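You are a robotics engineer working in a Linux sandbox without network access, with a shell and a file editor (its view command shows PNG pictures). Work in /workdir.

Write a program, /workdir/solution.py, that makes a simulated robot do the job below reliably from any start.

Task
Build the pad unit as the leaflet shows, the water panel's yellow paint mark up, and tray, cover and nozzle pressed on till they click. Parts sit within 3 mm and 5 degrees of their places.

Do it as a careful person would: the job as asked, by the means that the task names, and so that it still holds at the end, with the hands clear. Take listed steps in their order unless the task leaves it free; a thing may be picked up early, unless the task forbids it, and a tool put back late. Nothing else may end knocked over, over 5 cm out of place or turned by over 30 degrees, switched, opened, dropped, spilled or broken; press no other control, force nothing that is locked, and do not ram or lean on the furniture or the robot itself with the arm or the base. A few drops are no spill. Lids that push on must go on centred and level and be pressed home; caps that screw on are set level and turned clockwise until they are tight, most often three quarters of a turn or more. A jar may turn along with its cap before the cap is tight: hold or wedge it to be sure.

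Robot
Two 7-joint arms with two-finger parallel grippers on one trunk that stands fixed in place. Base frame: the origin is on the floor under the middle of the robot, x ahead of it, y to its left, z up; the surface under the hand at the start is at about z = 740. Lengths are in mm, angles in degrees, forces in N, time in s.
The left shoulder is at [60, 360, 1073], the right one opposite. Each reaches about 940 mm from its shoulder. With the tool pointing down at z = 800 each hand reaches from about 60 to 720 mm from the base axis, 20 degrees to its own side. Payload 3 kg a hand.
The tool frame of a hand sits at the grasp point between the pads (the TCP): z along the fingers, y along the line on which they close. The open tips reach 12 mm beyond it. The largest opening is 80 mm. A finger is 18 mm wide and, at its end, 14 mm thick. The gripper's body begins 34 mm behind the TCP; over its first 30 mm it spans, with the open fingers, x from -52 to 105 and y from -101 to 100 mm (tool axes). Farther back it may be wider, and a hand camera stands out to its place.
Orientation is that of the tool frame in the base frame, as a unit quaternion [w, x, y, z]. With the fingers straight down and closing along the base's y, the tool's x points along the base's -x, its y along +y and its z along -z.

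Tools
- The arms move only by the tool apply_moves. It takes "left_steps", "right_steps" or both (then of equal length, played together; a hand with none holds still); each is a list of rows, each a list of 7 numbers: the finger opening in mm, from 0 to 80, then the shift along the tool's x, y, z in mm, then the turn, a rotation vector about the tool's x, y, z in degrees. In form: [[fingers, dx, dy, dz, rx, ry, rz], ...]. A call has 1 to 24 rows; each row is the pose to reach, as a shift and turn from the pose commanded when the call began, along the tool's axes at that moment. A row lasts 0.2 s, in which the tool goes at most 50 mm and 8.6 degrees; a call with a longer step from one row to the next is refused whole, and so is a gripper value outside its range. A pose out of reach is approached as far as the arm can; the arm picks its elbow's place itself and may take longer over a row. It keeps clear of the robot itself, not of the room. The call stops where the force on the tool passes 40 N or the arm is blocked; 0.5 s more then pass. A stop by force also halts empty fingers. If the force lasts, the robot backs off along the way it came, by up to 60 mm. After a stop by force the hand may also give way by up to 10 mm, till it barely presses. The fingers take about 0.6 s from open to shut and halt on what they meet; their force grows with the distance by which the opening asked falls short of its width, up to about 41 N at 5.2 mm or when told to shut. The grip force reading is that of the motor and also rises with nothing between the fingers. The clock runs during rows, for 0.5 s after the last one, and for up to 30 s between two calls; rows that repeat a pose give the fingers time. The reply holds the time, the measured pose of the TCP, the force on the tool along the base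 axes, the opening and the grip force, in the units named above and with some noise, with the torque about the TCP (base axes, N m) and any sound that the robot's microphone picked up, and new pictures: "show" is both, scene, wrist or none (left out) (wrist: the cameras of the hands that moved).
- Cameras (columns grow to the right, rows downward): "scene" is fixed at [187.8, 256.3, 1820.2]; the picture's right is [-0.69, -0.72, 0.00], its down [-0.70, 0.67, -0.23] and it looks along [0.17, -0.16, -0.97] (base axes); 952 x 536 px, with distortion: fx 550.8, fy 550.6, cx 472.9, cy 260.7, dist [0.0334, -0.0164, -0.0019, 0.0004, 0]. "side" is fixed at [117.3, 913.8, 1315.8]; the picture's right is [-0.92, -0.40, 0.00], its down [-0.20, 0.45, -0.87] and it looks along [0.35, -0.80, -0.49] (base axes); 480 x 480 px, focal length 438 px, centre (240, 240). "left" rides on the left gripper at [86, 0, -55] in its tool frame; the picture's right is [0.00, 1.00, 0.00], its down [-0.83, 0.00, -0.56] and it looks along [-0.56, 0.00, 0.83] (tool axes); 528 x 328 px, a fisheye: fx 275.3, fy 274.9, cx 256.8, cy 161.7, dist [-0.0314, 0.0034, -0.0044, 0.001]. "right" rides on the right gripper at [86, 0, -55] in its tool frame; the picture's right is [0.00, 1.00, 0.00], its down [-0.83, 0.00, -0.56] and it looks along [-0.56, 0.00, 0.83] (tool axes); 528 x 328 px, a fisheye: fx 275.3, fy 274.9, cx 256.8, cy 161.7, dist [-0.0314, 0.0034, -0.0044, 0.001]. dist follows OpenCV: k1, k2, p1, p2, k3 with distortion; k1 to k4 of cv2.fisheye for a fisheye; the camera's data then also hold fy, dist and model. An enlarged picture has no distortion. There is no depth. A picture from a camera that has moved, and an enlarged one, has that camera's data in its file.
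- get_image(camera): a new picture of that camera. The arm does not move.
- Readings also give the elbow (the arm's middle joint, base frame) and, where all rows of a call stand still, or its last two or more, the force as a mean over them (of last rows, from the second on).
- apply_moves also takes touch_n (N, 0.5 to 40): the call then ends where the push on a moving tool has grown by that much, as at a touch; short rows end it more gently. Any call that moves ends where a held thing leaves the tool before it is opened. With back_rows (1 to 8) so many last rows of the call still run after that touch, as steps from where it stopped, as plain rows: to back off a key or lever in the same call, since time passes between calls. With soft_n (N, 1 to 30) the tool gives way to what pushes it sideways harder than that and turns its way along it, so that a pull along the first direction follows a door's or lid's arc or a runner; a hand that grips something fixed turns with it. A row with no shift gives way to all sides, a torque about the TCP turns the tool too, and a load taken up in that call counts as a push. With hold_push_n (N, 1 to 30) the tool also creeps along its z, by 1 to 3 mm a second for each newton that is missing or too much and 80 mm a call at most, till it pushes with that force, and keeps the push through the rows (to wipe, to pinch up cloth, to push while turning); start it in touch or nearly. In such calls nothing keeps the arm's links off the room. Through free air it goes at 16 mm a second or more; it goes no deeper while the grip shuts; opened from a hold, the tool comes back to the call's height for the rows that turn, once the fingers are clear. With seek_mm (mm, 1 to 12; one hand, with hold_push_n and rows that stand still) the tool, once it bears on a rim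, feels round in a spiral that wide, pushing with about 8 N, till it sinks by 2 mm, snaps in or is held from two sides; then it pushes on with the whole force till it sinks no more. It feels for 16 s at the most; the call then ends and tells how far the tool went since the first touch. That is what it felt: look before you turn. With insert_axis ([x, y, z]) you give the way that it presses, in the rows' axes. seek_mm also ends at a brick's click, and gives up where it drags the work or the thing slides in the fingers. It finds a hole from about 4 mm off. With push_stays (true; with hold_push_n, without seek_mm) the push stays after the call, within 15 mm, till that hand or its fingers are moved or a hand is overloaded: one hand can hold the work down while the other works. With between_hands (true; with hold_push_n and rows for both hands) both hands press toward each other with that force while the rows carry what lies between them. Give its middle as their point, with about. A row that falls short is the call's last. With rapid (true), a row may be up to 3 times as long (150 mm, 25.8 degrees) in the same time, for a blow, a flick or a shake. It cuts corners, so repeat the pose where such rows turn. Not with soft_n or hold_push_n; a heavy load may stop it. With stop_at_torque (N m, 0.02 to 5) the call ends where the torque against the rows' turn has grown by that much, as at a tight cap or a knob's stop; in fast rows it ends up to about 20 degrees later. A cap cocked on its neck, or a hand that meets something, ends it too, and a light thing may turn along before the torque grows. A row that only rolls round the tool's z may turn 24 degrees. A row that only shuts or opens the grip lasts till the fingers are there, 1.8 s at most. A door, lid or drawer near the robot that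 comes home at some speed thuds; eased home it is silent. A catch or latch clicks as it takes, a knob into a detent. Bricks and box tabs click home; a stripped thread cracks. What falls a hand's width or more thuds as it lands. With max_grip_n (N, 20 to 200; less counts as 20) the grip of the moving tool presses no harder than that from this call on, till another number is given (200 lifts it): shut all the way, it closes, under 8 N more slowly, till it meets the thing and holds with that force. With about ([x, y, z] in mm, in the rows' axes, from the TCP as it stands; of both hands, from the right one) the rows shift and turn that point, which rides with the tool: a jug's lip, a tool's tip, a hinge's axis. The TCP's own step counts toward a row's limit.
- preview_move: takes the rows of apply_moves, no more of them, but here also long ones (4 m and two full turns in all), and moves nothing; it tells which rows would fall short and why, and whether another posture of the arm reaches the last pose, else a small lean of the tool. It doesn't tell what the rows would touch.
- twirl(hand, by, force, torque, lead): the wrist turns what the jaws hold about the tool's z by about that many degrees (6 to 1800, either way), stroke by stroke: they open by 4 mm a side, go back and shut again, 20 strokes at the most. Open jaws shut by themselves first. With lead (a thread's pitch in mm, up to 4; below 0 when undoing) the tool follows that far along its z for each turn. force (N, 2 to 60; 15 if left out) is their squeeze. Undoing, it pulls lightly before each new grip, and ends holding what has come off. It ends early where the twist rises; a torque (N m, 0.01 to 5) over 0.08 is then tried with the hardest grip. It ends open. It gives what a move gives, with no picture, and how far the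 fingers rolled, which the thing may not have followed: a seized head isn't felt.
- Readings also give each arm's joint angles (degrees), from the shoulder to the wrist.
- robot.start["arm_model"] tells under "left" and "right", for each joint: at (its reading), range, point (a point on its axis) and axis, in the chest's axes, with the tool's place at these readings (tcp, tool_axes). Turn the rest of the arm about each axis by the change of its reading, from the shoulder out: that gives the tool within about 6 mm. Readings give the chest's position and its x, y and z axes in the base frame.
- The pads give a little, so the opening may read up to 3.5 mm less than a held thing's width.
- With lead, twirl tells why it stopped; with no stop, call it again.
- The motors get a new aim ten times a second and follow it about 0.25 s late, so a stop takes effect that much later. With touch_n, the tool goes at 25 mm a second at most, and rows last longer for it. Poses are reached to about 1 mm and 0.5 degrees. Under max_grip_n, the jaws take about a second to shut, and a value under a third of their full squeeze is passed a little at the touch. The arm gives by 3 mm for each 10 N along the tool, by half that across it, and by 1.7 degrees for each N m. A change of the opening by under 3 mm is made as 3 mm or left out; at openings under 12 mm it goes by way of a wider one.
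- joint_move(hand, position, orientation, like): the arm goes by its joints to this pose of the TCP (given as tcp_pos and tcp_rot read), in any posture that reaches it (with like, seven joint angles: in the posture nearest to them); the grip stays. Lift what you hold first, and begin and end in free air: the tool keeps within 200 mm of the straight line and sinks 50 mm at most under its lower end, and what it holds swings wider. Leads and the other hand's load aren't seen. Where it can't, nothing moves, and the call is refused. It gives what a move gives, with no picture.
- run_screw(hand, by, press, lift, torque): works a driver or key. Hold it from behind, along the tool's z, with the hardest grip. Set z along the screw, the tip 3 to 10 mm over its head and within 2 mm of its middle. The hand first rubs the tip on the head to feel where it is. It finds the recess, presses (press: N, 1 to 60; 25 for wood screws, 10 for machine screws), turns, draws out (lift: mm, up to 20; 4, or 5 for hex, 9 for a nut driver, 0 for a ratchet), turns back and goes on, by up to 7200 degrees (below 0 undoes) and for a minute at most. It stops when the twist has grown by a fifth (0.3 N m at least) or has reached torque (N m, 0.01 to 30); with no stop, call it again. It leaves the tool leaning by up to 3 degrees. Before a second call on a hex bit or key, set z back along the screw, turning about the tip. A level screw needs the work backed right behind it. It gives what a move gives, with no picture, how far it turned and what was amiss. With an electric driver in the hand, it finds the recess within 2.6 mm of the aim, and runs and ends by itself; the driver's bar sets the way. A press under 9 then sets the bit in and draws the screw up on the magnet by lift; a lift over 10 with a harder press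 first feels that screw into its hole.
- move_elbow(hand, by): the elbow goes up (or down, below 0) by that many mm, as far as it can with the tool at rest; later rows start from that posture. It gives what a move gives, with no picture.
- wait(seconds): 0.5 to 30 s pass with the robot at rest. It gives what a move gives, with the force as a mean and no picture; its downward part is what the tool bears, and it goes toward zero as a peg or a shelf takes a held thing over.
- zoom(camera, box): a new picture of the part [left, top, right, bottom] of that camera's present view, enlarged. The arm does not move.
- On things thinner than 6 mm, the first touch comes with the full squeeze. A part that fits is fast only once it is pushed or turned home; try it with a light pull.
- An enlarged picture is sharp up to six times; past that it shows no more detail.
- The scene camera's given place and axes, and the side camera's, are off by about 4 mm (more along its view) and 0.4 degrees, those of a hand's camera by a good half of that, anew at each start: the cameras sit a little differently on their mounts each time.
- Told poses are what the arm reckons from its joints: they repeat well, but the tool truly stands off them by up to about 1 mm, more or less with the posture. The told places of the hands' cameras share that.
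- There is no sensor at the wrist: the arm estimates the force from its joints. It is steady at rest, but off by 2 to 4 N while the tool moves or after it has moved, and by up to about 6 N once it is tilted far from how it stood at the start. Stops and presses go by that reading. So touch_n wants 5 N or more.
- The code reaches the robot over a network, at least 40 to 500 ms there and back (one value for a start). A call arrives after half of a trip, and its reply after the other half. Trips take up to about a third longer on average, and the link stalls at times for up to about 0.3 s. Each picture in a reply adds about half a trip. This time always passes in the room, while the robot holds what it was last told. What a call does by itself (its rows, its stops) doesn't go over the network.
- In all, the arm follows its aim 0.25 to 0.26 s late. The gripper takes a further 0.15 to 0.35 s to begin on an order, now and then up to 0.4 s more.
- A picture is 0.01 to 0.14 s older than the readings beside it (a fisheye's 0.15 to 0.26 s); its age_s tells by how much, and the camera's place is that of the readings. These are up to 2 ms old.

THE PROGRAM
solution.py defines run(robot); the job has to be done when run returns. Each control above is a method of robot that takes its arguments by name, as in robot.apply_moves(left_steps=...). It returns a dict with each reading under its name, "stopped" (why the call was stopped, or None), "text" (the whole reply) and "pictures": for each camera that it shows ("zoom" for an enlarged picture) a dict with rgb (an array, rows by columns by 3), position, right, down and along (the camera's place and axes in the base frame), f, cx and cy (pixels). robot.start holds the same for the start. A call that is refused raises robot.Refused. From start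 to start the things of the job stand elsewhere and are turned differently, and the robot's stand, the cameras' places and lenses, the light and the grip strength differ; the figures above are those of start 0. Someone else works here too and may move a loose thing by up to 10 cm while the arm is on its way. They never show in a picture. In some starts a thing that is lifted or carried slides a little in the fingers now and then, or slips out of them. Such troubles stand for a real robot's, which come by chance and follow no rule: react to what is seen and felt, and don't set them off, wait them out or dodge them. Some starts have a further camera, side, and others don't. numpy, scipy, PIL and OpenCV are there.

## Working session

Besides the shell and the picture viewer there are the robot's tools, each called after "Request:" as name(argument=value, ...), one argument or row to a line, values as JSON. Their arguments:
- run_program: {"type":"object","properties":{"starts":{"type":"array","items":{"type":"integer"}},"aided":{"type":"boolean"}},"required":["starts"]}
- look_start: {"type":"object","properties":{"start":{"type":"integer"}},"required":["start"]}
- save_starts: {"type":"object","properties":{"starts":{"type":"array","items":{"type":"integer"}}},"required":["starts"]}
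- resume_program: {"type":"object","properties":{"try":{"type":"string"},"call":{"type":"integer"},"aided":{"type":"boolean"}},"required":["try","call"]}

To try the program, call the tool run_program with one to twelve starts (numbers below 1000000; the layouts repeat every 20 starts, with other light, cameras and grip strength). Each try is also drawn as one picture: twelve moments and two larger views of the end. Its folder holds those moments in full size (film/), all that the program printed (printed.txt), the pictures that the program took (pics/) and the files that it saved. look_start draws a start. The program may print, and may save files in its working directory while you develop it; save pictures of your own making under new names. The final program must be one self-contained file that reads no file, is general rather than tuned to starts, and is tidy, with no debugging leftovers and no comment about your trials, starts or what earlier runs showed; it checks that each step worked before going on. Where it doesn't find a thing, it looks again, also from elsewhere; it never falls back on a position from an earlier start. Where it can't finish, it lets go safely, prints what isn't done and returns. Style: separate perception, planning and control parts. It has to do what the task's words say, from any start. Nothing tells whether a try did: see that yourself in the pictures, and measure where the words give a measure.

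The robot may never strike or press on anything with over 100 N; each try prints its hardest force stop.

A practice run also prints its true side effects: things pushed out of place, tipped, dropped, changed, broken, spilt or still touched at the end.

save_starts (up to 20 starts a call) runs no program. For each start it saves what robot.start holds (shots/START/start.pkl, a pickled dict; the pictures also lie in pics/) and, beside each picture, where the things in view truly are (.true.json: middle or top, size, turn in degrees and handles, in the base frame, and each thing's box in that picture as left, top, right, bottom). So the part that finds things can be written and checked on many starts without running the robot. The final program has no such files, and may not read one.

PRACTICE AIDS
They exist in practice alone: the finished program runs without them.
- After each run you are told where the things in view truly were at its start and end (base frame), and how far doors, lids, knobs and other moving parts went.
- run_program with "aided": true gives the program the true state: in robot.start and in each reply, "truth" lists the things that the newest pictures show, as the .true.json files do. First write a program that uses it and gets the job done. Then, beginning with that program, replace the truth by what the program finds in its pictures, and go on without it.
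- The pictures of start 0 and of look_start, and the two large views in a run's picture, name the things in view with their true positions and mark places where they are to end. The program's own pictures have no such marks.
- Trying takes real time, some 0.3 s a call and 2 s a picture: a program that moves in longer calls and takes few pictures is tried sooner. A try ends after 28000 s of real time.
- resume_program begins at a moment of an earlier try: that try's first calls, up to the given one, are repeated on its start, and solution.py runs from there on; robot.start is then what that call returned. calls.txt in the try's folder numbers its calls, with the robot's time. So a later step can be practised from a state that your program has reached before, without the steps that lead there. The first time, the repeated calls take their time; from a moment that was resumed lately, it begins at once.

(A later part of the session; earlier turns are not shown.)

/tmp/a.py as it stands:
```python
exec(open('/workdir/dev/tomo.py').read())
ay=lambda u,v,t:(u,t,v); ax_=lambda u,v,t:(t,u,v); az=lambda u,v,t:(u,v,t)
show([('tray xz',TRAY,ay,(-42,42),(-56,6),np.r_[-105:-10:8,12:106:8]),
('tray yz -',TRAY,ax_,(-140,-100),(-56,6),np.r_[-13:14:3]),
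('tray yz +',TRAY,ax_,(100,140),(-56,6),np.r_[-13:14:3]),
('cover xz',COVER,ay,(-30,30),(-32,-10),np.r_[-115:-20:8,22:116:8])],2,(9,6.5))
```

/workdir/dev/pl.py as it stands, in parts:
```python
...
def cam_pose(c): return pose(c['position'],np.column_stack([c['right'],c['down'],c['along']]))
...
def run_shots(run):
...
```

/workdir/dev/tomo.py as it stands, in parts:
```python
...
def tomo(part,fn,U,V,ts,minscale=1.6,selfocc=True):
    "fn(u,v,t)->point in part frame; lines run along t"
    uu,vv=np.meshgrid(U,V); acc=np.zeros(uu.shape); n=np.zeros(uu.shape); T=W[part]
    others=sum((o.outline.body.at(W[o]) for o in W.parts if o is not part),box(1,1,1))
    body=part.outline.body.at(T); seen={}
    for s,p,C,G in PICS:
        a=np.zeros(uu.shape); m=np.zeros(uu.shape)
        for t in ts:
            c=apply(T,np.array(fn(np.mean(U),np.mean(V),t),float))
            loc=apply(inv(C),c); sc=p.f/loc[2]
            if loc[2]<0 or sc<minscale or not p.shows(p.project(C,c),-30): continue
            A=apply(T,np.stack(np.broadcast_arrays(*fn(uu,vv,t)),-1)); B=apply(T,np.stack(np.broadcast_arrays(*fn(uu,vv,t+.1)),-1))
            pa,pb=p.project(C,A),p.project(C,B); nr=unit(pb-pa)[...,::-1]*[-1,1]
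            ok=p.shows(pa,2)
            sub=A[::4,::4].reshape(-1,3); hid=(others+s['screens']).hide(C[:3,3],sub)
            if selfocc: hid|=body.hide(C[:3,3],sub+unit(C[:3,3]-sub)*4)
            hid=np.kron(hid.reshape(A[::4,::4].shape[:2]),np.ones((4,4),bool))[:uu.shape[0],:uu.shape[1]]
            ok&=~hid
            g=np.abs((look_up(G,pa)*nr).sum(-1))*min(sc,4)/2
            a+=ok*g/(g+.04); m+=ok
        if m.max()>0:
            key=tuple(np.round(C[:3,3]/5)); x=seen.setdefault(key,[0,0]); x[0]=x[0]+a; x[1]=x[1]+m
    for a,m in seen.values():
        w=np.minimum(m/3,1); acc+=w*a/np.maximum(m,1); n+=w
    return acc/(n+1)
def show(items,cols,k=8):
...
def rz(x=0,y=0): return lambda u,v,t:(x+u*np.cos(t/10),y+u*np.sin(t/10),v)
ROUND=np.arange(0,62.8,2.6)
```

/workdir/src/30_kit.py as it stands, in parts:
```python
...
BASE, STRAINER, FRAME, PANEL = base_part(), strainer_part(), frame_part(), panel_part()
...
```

View /workdir/v/m.png

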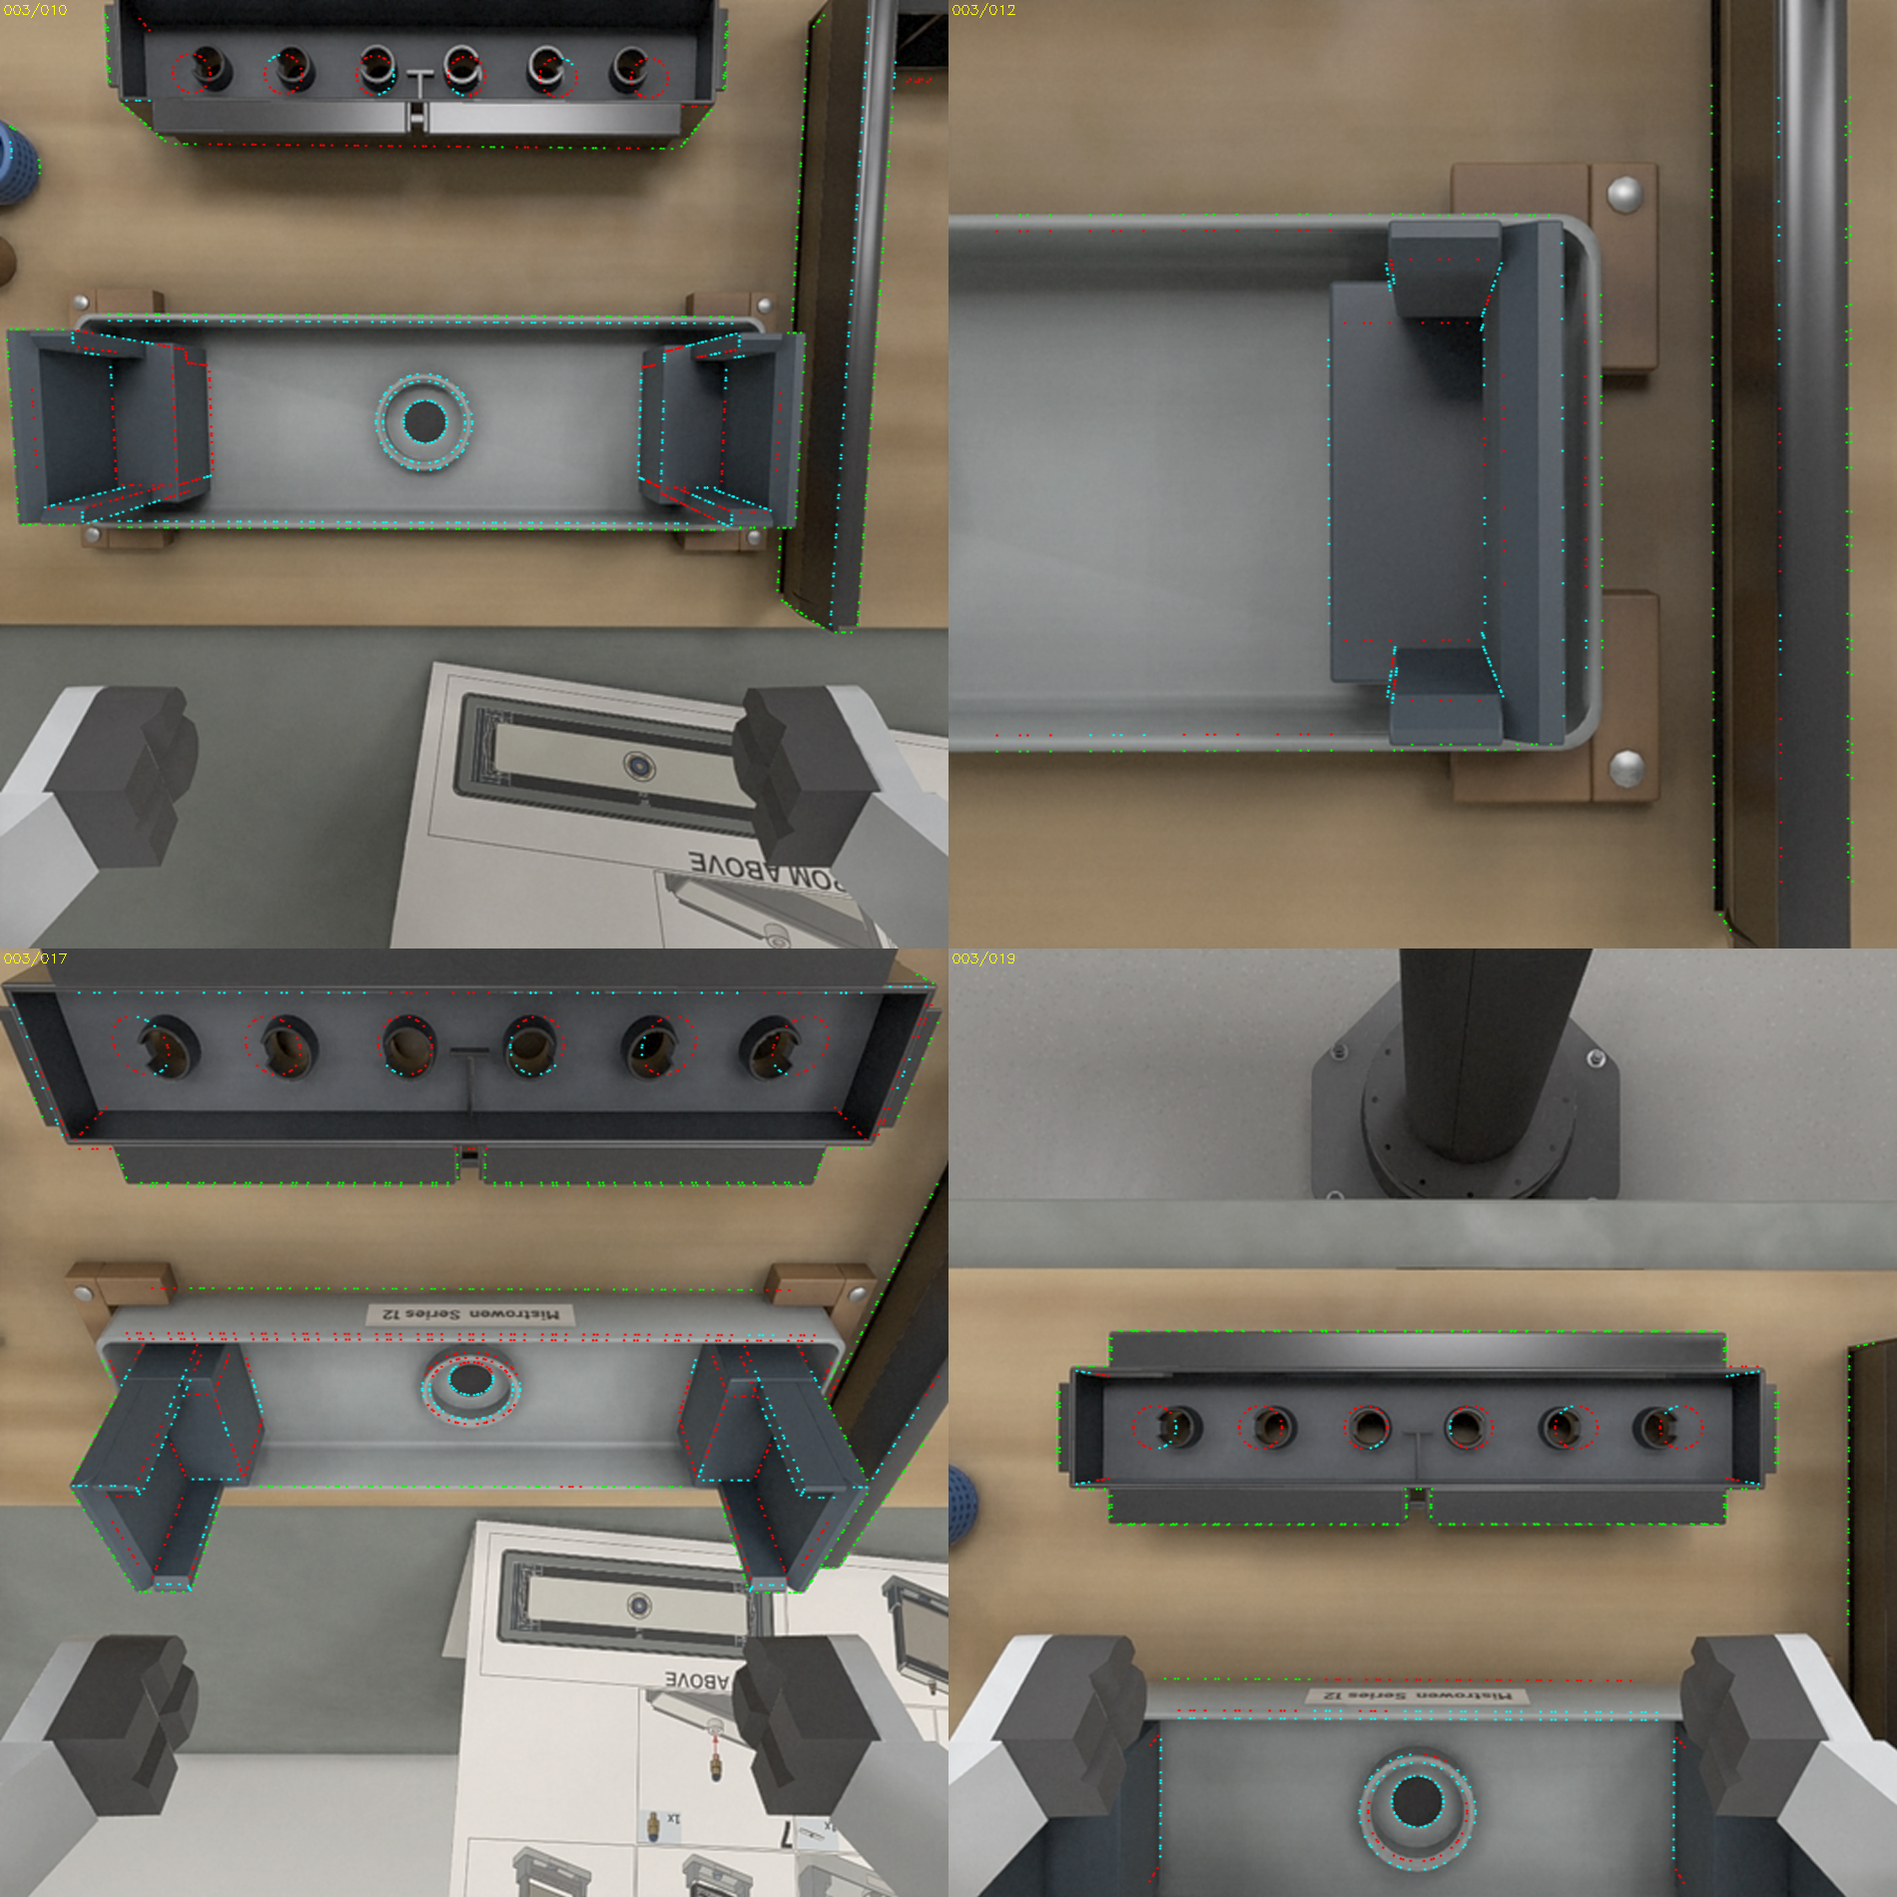

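```bash
cd /workdir && export OMP_NUM_THREADS=1 && sed -i 's/,2,(9,6.5))/,2,8)/' /tmp/a.py && time python /tmp/a.py
```

```text
tray xz [(20.5, -1.25, 0.68), (-20.5, -0.5, 0.68), (-34.5, -0.5, 0.67), (20.0, -23.75, 0.67), (21.0, -28.0, 0.65), (34.75, -0.5, 0.65), (21.0, -3.5, 0.64), (35.5, -2.5, 0.64), (-21.25, -3.0, 0.63), (22.0, 0.25, 0.62), (20.5, -25.75, 0.62), (-17.0, -27.75, 0.62), (22.5, -1.5, 0.61), (-15.5, -25.75, 0.61)]
tray yz - [(-126.25, -25.75, 0.71), (-125.75, -2.5, 0.66), (-131.5, -1.5, 0.65), (-135.0, -33.0, 0.56), (-135.5, -37.25, 0.55), (-132.25, -6.5, 0.51), (-133.5, -27.75, 0.48), (-119.75, 5.25, 0.46), (-136.25, -41.5, 0.45), (-136.25, -42.75, 0.44), (-123.5, 5.75, 0.42), (-122.75, -19.5, 0.42), (-132.25, -9.75, 0.42), (-100.25, -24.75, 0.41)]
tray yz + [(126.25, -2.5, 0.75), (127.75, -28.0, 0.68), (131.75, -2.0, 0.63), (130.75, 0.5, 0.59), (123.75, -22.0, 0.58), (125.5, -24.5, 0.58), (121.75, -20.5, 0.53), (123.25, -20.0, 0.53), (131.25, -25.5, 0.52), (135.0, -23.0, 0.51), (122.0, 1.5, 0.5), (133.75, 2.5, 0.49), (133.0, -24.25, 0.49), (128.25, -6.5, 0.49)]
cover xz [(-23.0, -17.25, 0.79), (23.0, -17.25, 0.78), (23.5, -19.25, 0.73), (-23.5, -26.75, 0.7), (-23.5, -24.5, 0.69), (23.75, -27.5, 0.67), (23.5, -22.75, 0.64), (23.5, -24.25, 0.61), (20.25, -25.25, 0.61), (21.0, -24.0, 0.6), (-24.0, -31.25, 0.59), (-19.75, -29.25, 0.58), (-18.25, -30.5, 0.58), (-21.0, -22.25, 0.58)]
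real	0m21.577s
user	0m14.998s
sys	0m3.765s
```

View /workdir/v/m.png

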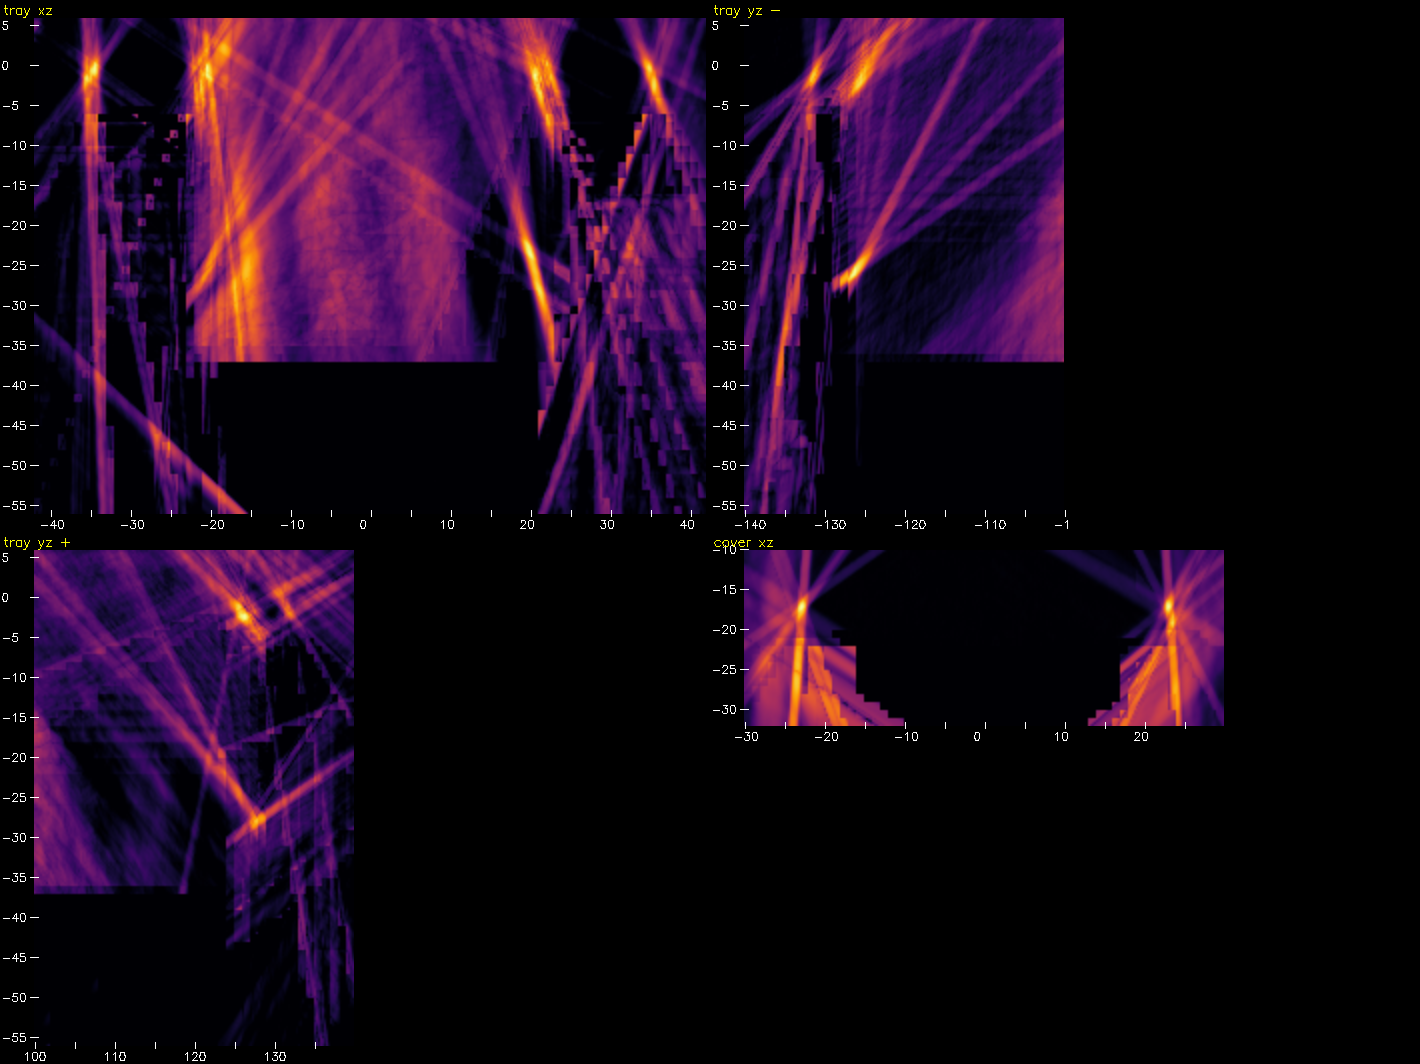

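```bash
cd /workdir && export OMP_NUM_THREADS=1 && cat > /tmp/l.py <<'EOF'
exec(open('/workdir/dev/pl.py').read())
S=run_shots('019_start7')
for i,s in enumerate(S):
    C=cam_pose(s['pic']); print(i,s['tag'],s['cam'],np.round(C[:3,3]),int(s['pic']['f']),end=' | ' if i%3<2 else '\n')
print({p.name:np.round(T[:3,3]) for p,T in S[1]['poses'].items()})
EOF
python /tmp/l.py; cat dev/sheet.py
```

```text
0 survey scene [ 144.   91. 2151.] 1030 | 1 whole frame left [ 475.  257. 1105.] 418 | 2 spot cover left [ 475.  257. 1105.] 1877
3 spot cover left [ 475.  257. 1105.] 1969 | 4 spot frame left [ 475.  257. 1105.] 1113 | 5 spot frame left [ 475.  257. 1105.] 1255
6 spot frame left [ 475.  257. 1105.] 1084 | 7 spot frame left [ 475.  257. 1105.] 1446 | 8 spot frame left [ 475.  257. 1105.] 1414
9 whole frame left [ 393.  258. 1080.] 371 | 10 spot cover left [ 393.  258. 1080.] 1887 | 11 spot cover left [ 393.  258. 1080.] 1969
12 spot frame left [ 393.  258. 1080.] 1022 | 13 spot frame left [ 393.  258. 1080.] 1163 | 14 spot frame left [ 393.  258. 1080.] 993
15 spot frame left [ 393.  258. 1080.] 1558 | 16 spot frame left [ 393.  258. 1080.] 1530 | 17 whole frame left [532. 526. 970.] 279
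18 spot cover left [532. 526. 970.] 1796 | 19 spot cover left [532. 526. 970.] 1624 | 20 spot frame left [532. 526. 970.] 1708
21 spot frame left [532. 526. 970.] 1340 | 22 spot frame left [532. 526. 970.] 855 | 23 spot frame left [532. 526. 970.] 1703
24 spot frame left [532. 526. 970.] 755 | 25 whole frame left [ 382.  406. 1033.] 309 | 26 spot cover left [ 382.  406. 1033.] 1867
27 spot cover left [ 382.  406. 1033.] 1969 | 28 spot frame left [ 382.  406. 1033.] 1285 | 29 spot frame left [ 382.  406. 1033.] 1056
30 spot frame left [ 382.  406. 1033.] 1017 | 31 spot frame left [ 382.  406. 1033.] 1811 | 32 spot frame left [ 382.  406. 1033.] 1222
33 whole frame left [ 639.  440. 1033.] 309 | 34 spot cover left [ 639.  440. 1033.] 1773 | 35 spot cover left [ 639.  440. 1033.] 1414
36 spot frame left [ 639.  440. 1033.] 1773 | 37 spot frame left [ 639.  440. 1033.] 1545 | 38 spot frame left [ 639.  440. 1033.] 1128
39 spot frame left [ 639.  440. 1033.] 1390 | 40 spot frame left [ 639.  440. 1033.] 974 | 41 whole frame left [ 533.  117. 1079.] 378
42 spot cover left [ 533.  117. 1079.] 1833 | 43 spot cover left [ 533.  117. 1079.] 1716 | 44 spot frame left [ 533.  117. 1079.] 1201
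45 spot frame left [ 533.  117. 1079.] 1344 | 46 spot frame left [ 533.  117. 1079.] 1322 | 47 spot frame left [ 533.  117. 1079.] 1129
48 spot frame left [ 533.  117. 1079.] 1286 | 49 whole frame left [ 672.  258. 1079.] 365 | 50 spot cover left [ 672.  258. 1079.] 1764
51 spot cover left [ 672.  258. 1079.] 1525 | 52 spot frame left [ 672.  258. 1079.] 1536 | 53 spot frame left [ 672.  258. 1079.] 1638
54 spot frame left [ 672.  258. 1079.] 1556 | 55 spot frame left [ 672.  258. 1079.] 961 | 56 spot frame left [ 672.  258. 1079.] 987
57 whole tray left [ 385.  -66. 1038.] 398 | 58 spot tray left [ 385.  -66. 1038.] 1025 | 59 spot tray left [ 385.  -66. 1038.] 1079
60 spot tray left [ 385.  -66. 1038.] 1003 | 61 whole tray left [218. -65. 931.] 394 | 62 spot tray left [218. -65. 931.] 1003
63 spot tray left [218. -65. 931.] 1078 | 64 spot tray left [218. -65. 931.] 1024 | 65 whole tray left [387.  96. 980.] 528
66 spot tray left [387.  96. 980.] 1314 | 67 spot tray left [387.  96. 980.] 1076 | 68 spot tray left [387.  96. 980.] 797
69 whole tray left [ 485.   29. 1017.] 490 | 70 spot tray left [ 485.   29. 1017.] 1210 | 71 spot tray left [ 485.   29. 1017.] 1079
72 spot tray left [ 485.   29. 1017.] 870 | 73 whole base left [ 542.  -78. 1077.] 311 | 74 spot base left [ 542.  -78. 1077.] 870
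75 spot base left [ 542.  -78. 1077.] 1069 | 76 spot base left [ 542.  -78. 1077.] 845 | 77 whole base left [ 542.  114. 1014.] 452
78 spot base left [ 542.  114. 1014.] 1220 | 79 spot base left [ 542.  114. 1014.] 1038 | 80 spot base left [ 542.  114. 1014.] 667
81 whole base left [ 713.  -66. 1054.] 322 | 82 spot base left [ 713.  -66. 1054.] 870 | 83 spot base left [ 713.  -66. 1054.] 1051
84 spot base left [ 713.  -66. 1054.] 890 | 85 whole base left [ 697.   -4. 1054.] 313 | 86 spot base left [ 697.   -4. 1054.] 1000
87 spot base left [ 697.   -4. 1054.] 1049 | 88 spot base left [ 697.   -4. 1054.] 729 | 89 whole tray right [ 402. -172. 1017.] 496
90 spot tray right [ 402. -171. 1017.] 875 | 91 spot tray right [ 402. -172. 1017.] 1078 | 92 spot tray right [ 402. -172. 1017.] 1239
93 whole tray right [ 352. -143. 1017.] 441 | 94 spot tray right [ 352. -143. 1017.] 854 | 95 spot tray right [ 352. -143. 1017.] 1081
96 spot tray right [ 352. -144. 1017.] 1175 | 97 whole tray right [ 539.  -66. 1017.] 395 | 98 spot tray right [ 539.  -66. 1017.] 1002
99 spot tray right [ 539.  -66. 1017.] 1078 | 100 spot tray right [ 539.  -66. 1017.] 1024 | 101 whole base right [ 429. -158. 1014.] 326
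102 spot base right [ 429. -158. 1014.] 715 | 103 spot base right [ 429. -158. 1014.] 1039 | 104 spot base right [ 429. -158. 1014.] 1051
105 whole base right [ 696. -127. 1055.] 313 | 106 spot base right [ 696. -127. 1055.] 709 | 107 spot base right [ 696. -127. 1055.] 1052
108 spot base right [ 696. -127. 1055.] 1014 | 109 whole strainer right [ 450. -301.  931.] 1431 | 110 whole strainer right [ 449. -301.  931.] 1431
111 whole nozzle right [ 489. -242.  977.] 1703 | 112 whole nozzle right [ 559. -272.  995.] 1679 | 113 whole nozzle right [ 559. -272.  995.] 1682
114 whole panel left [ 441.  -48. 1119.] 593 | 115 whole panel left [ 233. -208. 1120.] 520 | {'base': array([590., -65., 752.]), 'strainer': array([ 464., -275.,  752.]), 'frame': array([397., 257., 780.]), 'panel': array([ 530., -380.,  878.]), 'tray': array([430., -65., 802.]), 'cover': array([555., 257., 779.]), 'nozzle': array([ 562., -305.,  762.])}
import sys,pickle,cv2,numpy as np
# sheet.py run pattern cols size gamma
D=pickle.load(open(f'/workdir/runs/{sys.argv[1]}/dev.pkl','rb')); pat=sys.argv[2]; cols=int(sys.argv[3]); size=int(sys.argv[4]); g=float(sys.argv[5]) if len(sys.argv)>5 else 1
ims=[]
for i,s in enumerate(D['shots']):
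    if (pat[0].isdigit() and str(i) in pat.split(',')) or (not pat[0].isdigit() and (pat=='all' or pat in s['tag'])):
        im=s['pic']['rgb'][...,::-1]; im=(255*(im/255.)**g).astype(np.uint8); k=size/max(im.shape[:2]); im=cv2.resize(im,None,fx=k,fy=k,interpolation=cv2.INTER_AREA)
        t=np.zeros((size,size,3),np.uint8); t[:im.shape[0],:im.shape[1]]=im[:size,:size]
        cv2.putText(t,f"{i} {s['tag']} {s['cam']} n{s['n']} f{s['pic']['f']:.0f}",(3,14),0,.45,(0,255,255),1); ims.append(t)
while len(ims)%cols: ims.append(np.zeros_like(ims[0]))
cv2.imwrite('/workdir/v/m.png',np.vstack([np.hstack(ims[i:i+cols]) for i in range(0,len(ims),cols)]))
```

```bash
cd /workdir && export OMP_NUM_THREADS=1 && python dev/sheet.py 019_start7 61,62,63,66,67,71,92,99,100 3 500 0.55
```

```text
(no output)
```

View /workdir/v/m.png

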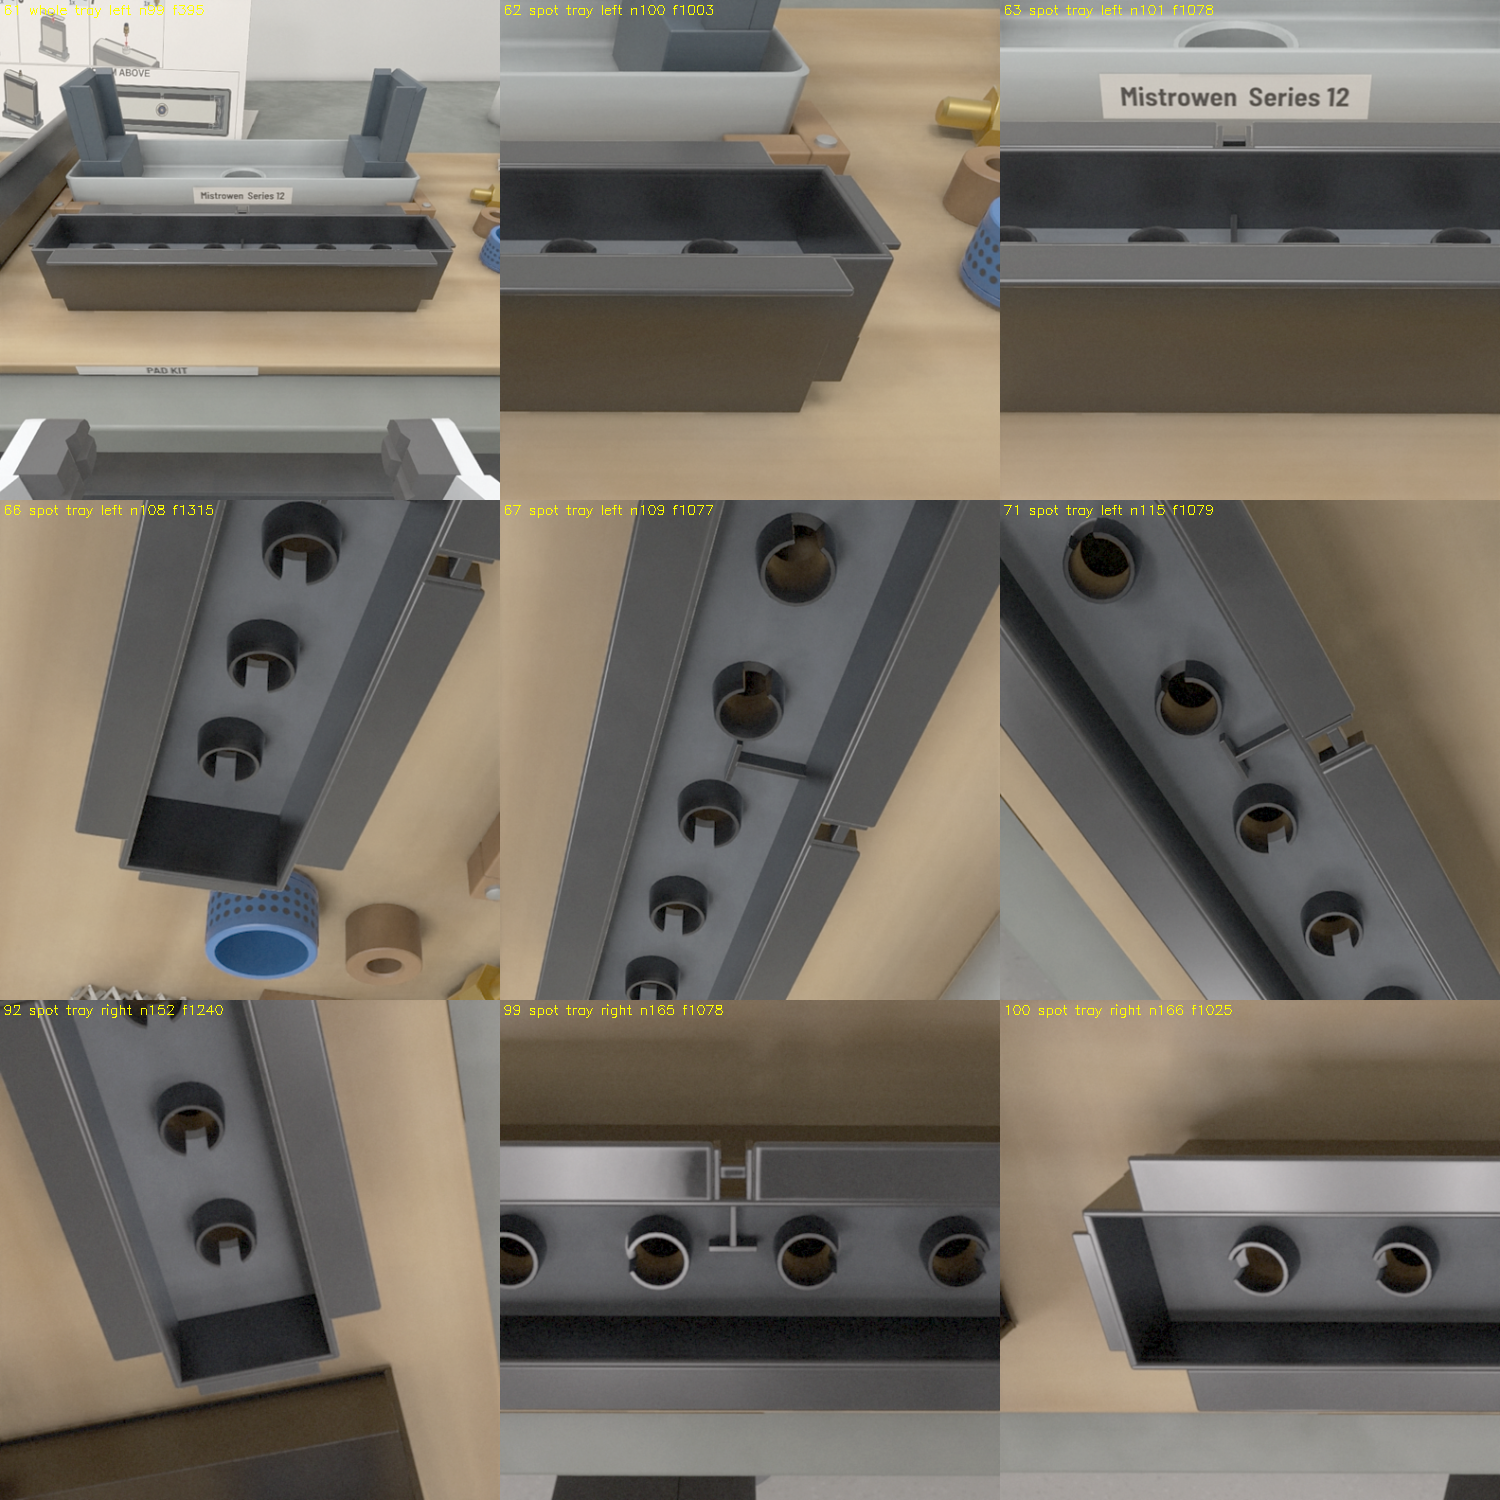

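```bash
cd /workdir && export OMP_NUM_THREADS=1 && sed -i 's/return acc\/(n+1)/return acc\/(n+3)/' dev/tomo.py && cat > /tmp/a.py <<'EOF'
exec(open('/workdir/dev/tomo.py').read())
N=dict(selfocc=False,minscale=1.3)
sy=lambda u,v,t:(np.sign(t)*u,abs(t)-200,v)
show([('pan xz',BASE,sy,(40,58),(-5,42),np.r_[110:290:14,-290:-110:14],N),
('post yz (|y|)',BASE,lambda u,v,t:(abs(t)-200,np.sign(t)*u,v),(104,166),(-2,112),np.r_[178:223:7,-222:-177:7],N),
('post xz (|x|)',BASE,lambda u,v,t:(u*(1 if t>0 else -1),(abs(t)%200)*(1 if abs(t)>200 else -1),v),(20,44),(30,112),np.r_[124:136:3,324:336:3,-135:-123:3,-335:-323:3],N),
('post xy',BASE,lambda u,v,t:(u*(1 if t>0 else -1),v*(1 if abs(t)>200 else -1),abs(t)%200),(20,44),(104,152),np.r_[55:96:8,255:296:8,-95:-54:8,-295:-254:8],N),
('drain',BASE,rz(),(6,30),(-2,24),ROUND,N)],5,7)
EOF
time python /tmp/a.py
```

```text
pan xz [(47.25, 34.25, 0.52), (49.5, 35.5, 0.48), (50.25, 4.75, 0.42), (50.0, 10.75, 0.39), (47.5, 5.75, 0.38), (49.5, -1.25, 0.37), (46.5, 2.5, 0.37), (46.25, 8.75, 0.37), (53.75, 24.25, 0.36)]
post yz (|y|) [(137.0, 100.0, 0.5), (145.25, 105.25, 0.46), (111.5, 2.25, 0.45), (110.0, 5.5, 0.44), (157.5, 34.5, 0.4), (110.25, 44.5, 0.4), (164.5, 74.0, 0.33), (160.0, 33.75, 0.33), (156.0, 22.0, 0.33), (147.25, 18.0, 0.33), (158.75, 32.0, 0.32), (156.75, 25.75, 0.32), (155.5, 24.0, 0.32), (159.25, 38.5, 0.32)]
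post xz (|x|) [(29.5, 100.75, 0.54), (35.75, 104.5, 0.49), (33.5, 105.0, 0.42), (43.0, 30.25, 0.39), (32.5, 96.75, 0.37), (40.0, 48.0, 0.33), (39.25, 35.75, 0.33), (32.0, 107.0, 0.33), (40.5, 50.0, 0.33), (39.75, 33.75, 0.32), (40.0, 40.0, 0.32), (43.75, 40.75, 0.31), (37.0, 108.25, 0.31), (28.75, 95.0, 0.31)]
post xy [(36.0, 145.25, 0.51), (29.75, 121.75, 0.44), (36.0, 122.0, 0.4), (40.5, 138.75, 0.32), (40.0, 127.0, 0.3), (43.5, 133.75, 0.27), (40.75, 123.5, 0.27), (38.75, 135.5, 0.27)]
drain [(10.75, 5.75, 0.62), (23.75, 14.75, 0.52), (19.75, 13.5, 0.5), (21.5, 16.0, 0.44), (23.5, 4.25, 0.43), (22.5, 2.25, 0.41), (19.0, 6.75, 0.41)]
real	0m16.910s
user	0m12.836s
sys	0m2.160s
```

View /workdir/v/m.png

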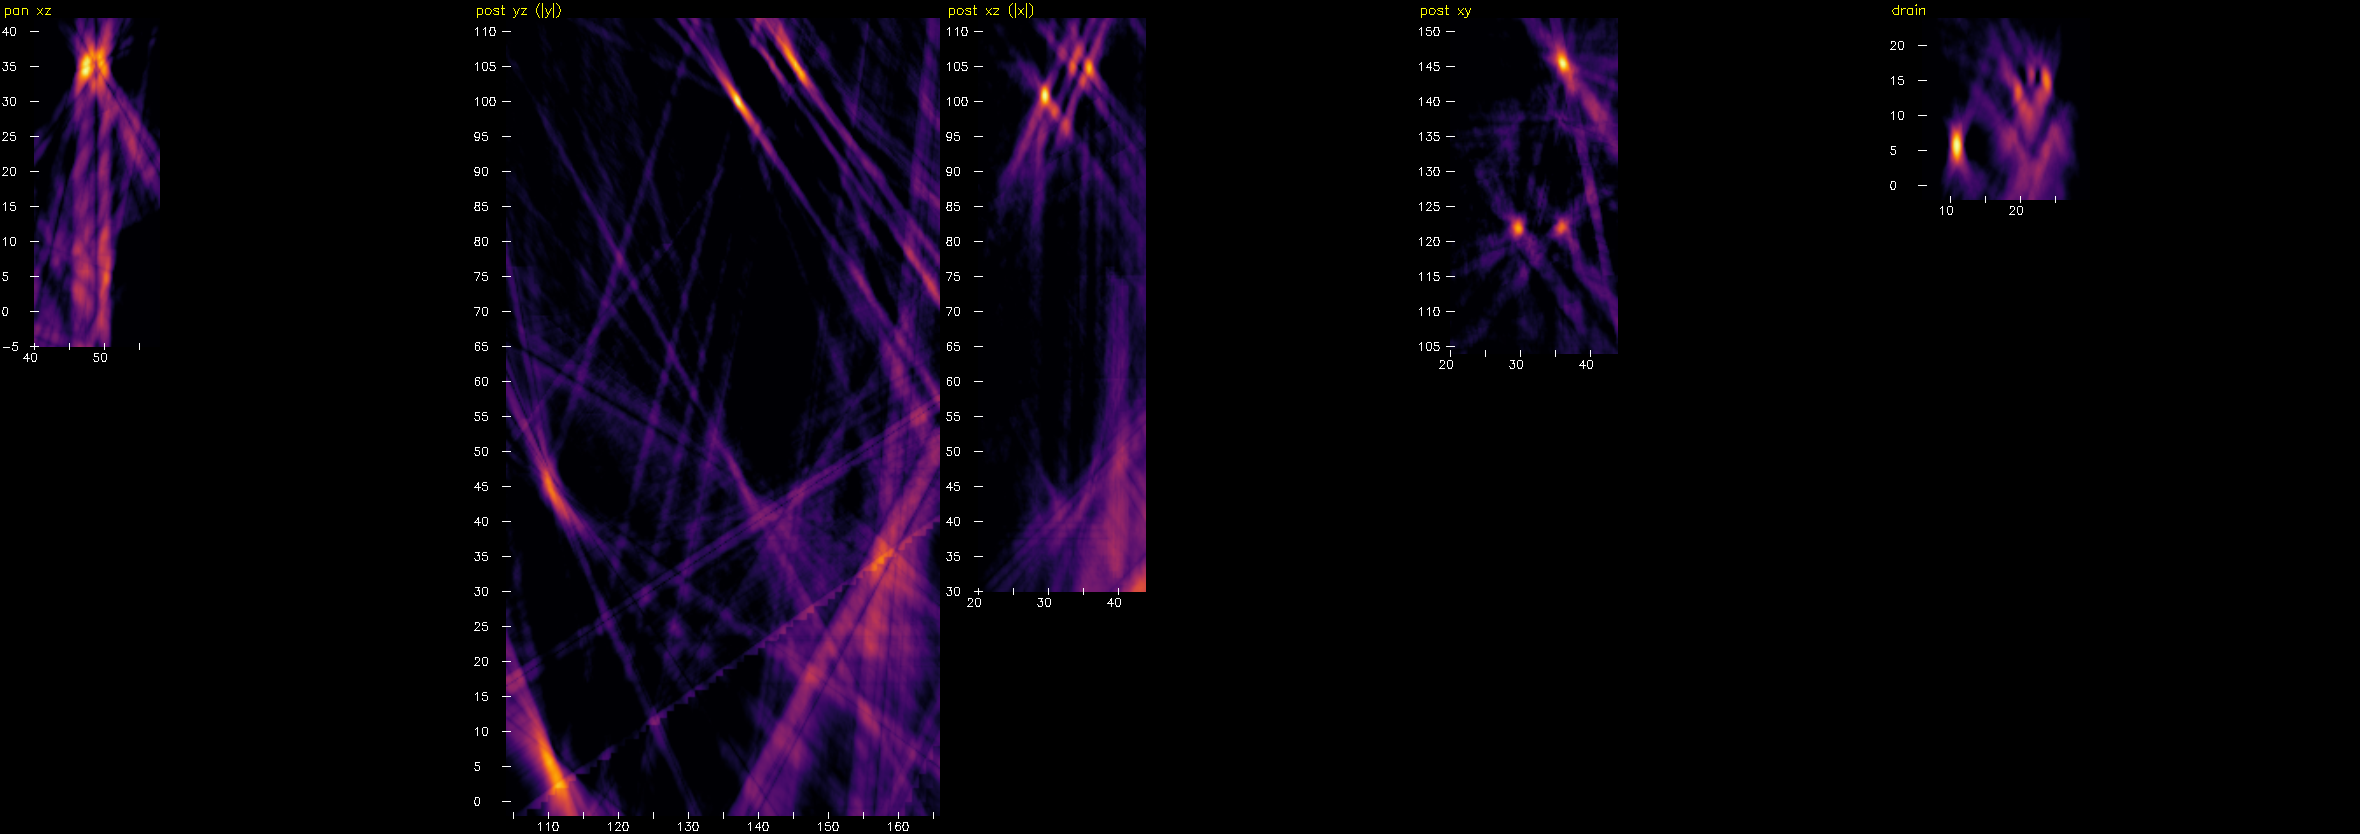

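```bash
cd /workdir && export OMP_NUM_THREADS=1 && cat > /tmp/a.py <<'EOF'
exec(open('/workdir/dev/tomo.py').read())
N=dict(selfocc=False,minscale=1.3)
show([('trough xz',FRAME,ay,(-34,34),(-16,30),np.r_[20:110:9,-110:-20:9],N),
('leg x|y|',FRAME,lambda u,v,t:(u,v*np.sign(t),abs(t)),(-34,34),(112,142),np.r_[40:270:14,-270:-40:14],N),
('leg top |y|z',FRAME,lambda u,v,t:(abs(t)-200,np.sign(t)*u,v),(112,142),(270,296),np.r_[178:223:5,-222:-177:5],N),
('leg bottom |y|z',FRAME,lambda u,v,t:(abs(t)-200,np.sign(t)*u,v),(100,142),(-14,30),np.r_[178:223:5,-222:-177:5],N),
('leg top xz',FRAME,lambda u,v,t:(u,t,v),(-34,34),(270,296),np.r_[123:131:1.5,-130:-122:1.5],N),
('spigot',FRAME,rz(),(2,16),(-28,0),ROUND,N),
],3,8)
EOF
time python /tmp/a.py; cp v/m.png v/t.png;  python dev/sheet.py 019_start7 12,13,15,20,21,23,36,53,55 3 500 0.55
```

```text
trough xz [(-25.5, 22.75, 0.6), (-28.75, 13.25, 0.54), (-18.25, 5.0, 0.52), (-5.0, 2.75, 0.51), (-20.25, 2.0, 0.5), (-17.5, 1.75, 0.48), (-15.75, 0.25, 0.47), (-26.75, -0.25, 0.46), (-27.5, 2.25, 0.46), (-13.5, -0.25, 0.45), (-10.75, -4.75, 0.44), (-30.25, 4.5, 0.44), (20.25, 3.0, 0.44), (-8.5, -5.25, 0.44)]
leg x|y| [(-25.5, 120.75, 0.62), (28.0, 133.25, 0.61), (-26.25, 133.5, 0.59), (33.25, 129.25, 0.53), (33.75, 126.75, 0.53), (26.0, 132.0, 0.5), (18.0, 140.5, 0.5), (2.5, 134.5, 0.45), (33.75, 124.25, 0.44), (-18.5, 124.0, 0.43), (-16.75, 124.75, 0.43), (-21.0, 128.0, 0.43)]
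leg top |y|z [(133.0, 288.75, 0.45), (124.25, 287.5, 0.28), (128.75, 285.0, 0.27)]
leg bottom |y|z [(133.5, -0.25, 0.45), (129.75, 0.25, 0.41), (127.75, 0.0, 0.4), (124.0, 0.0, 0.39), (121.0, 0.25, 0.39), (122.5, 0.25, 0.39), (122.5, 1.75, 0.39), (120.5, 1.75, 0.39), (107.25, 4.5, 0.36), (112.25, 2.5, 0.36), (100.0, 5.0, 0.36), (114.5, 1.75, 0.36), (111.25, 4.25, 0.36), (102.25, -0.75, 0.35)]
leg top xz [(-27.25, 284.5, 0.46), (21.75, 288.0, 0.37), (17.75, 287.75, 0.36), (23.5, 288.0, 0.36), (-24.75, 288.0, 0.36), (30.75, 287.75, 0.36), (6.0, 287.75, 0.35), (13.25, 287.75, 0.35), (27.25, 284.75, 0.33), (9.0, 287.75, 0.33), (-17.5, 288.0, 0.31), (33.0, 285.0, 0.31), (-22.75, 285.0, 0.31), (-16.0, 288.0, 0.31)]
spigot [(8.75, -6.5, 0.34), (9.75, -18.75, 0.34), (11.25, -7.75, 0.33), (2.25, -18.75, 0.33), (9.0, -7.75, 0.33), (6.5, -18.75, 0.33), (2.75, -15.5, 0.32)]
real	0m19.722s
user	0m13.571s
sys	0m4.181s
```

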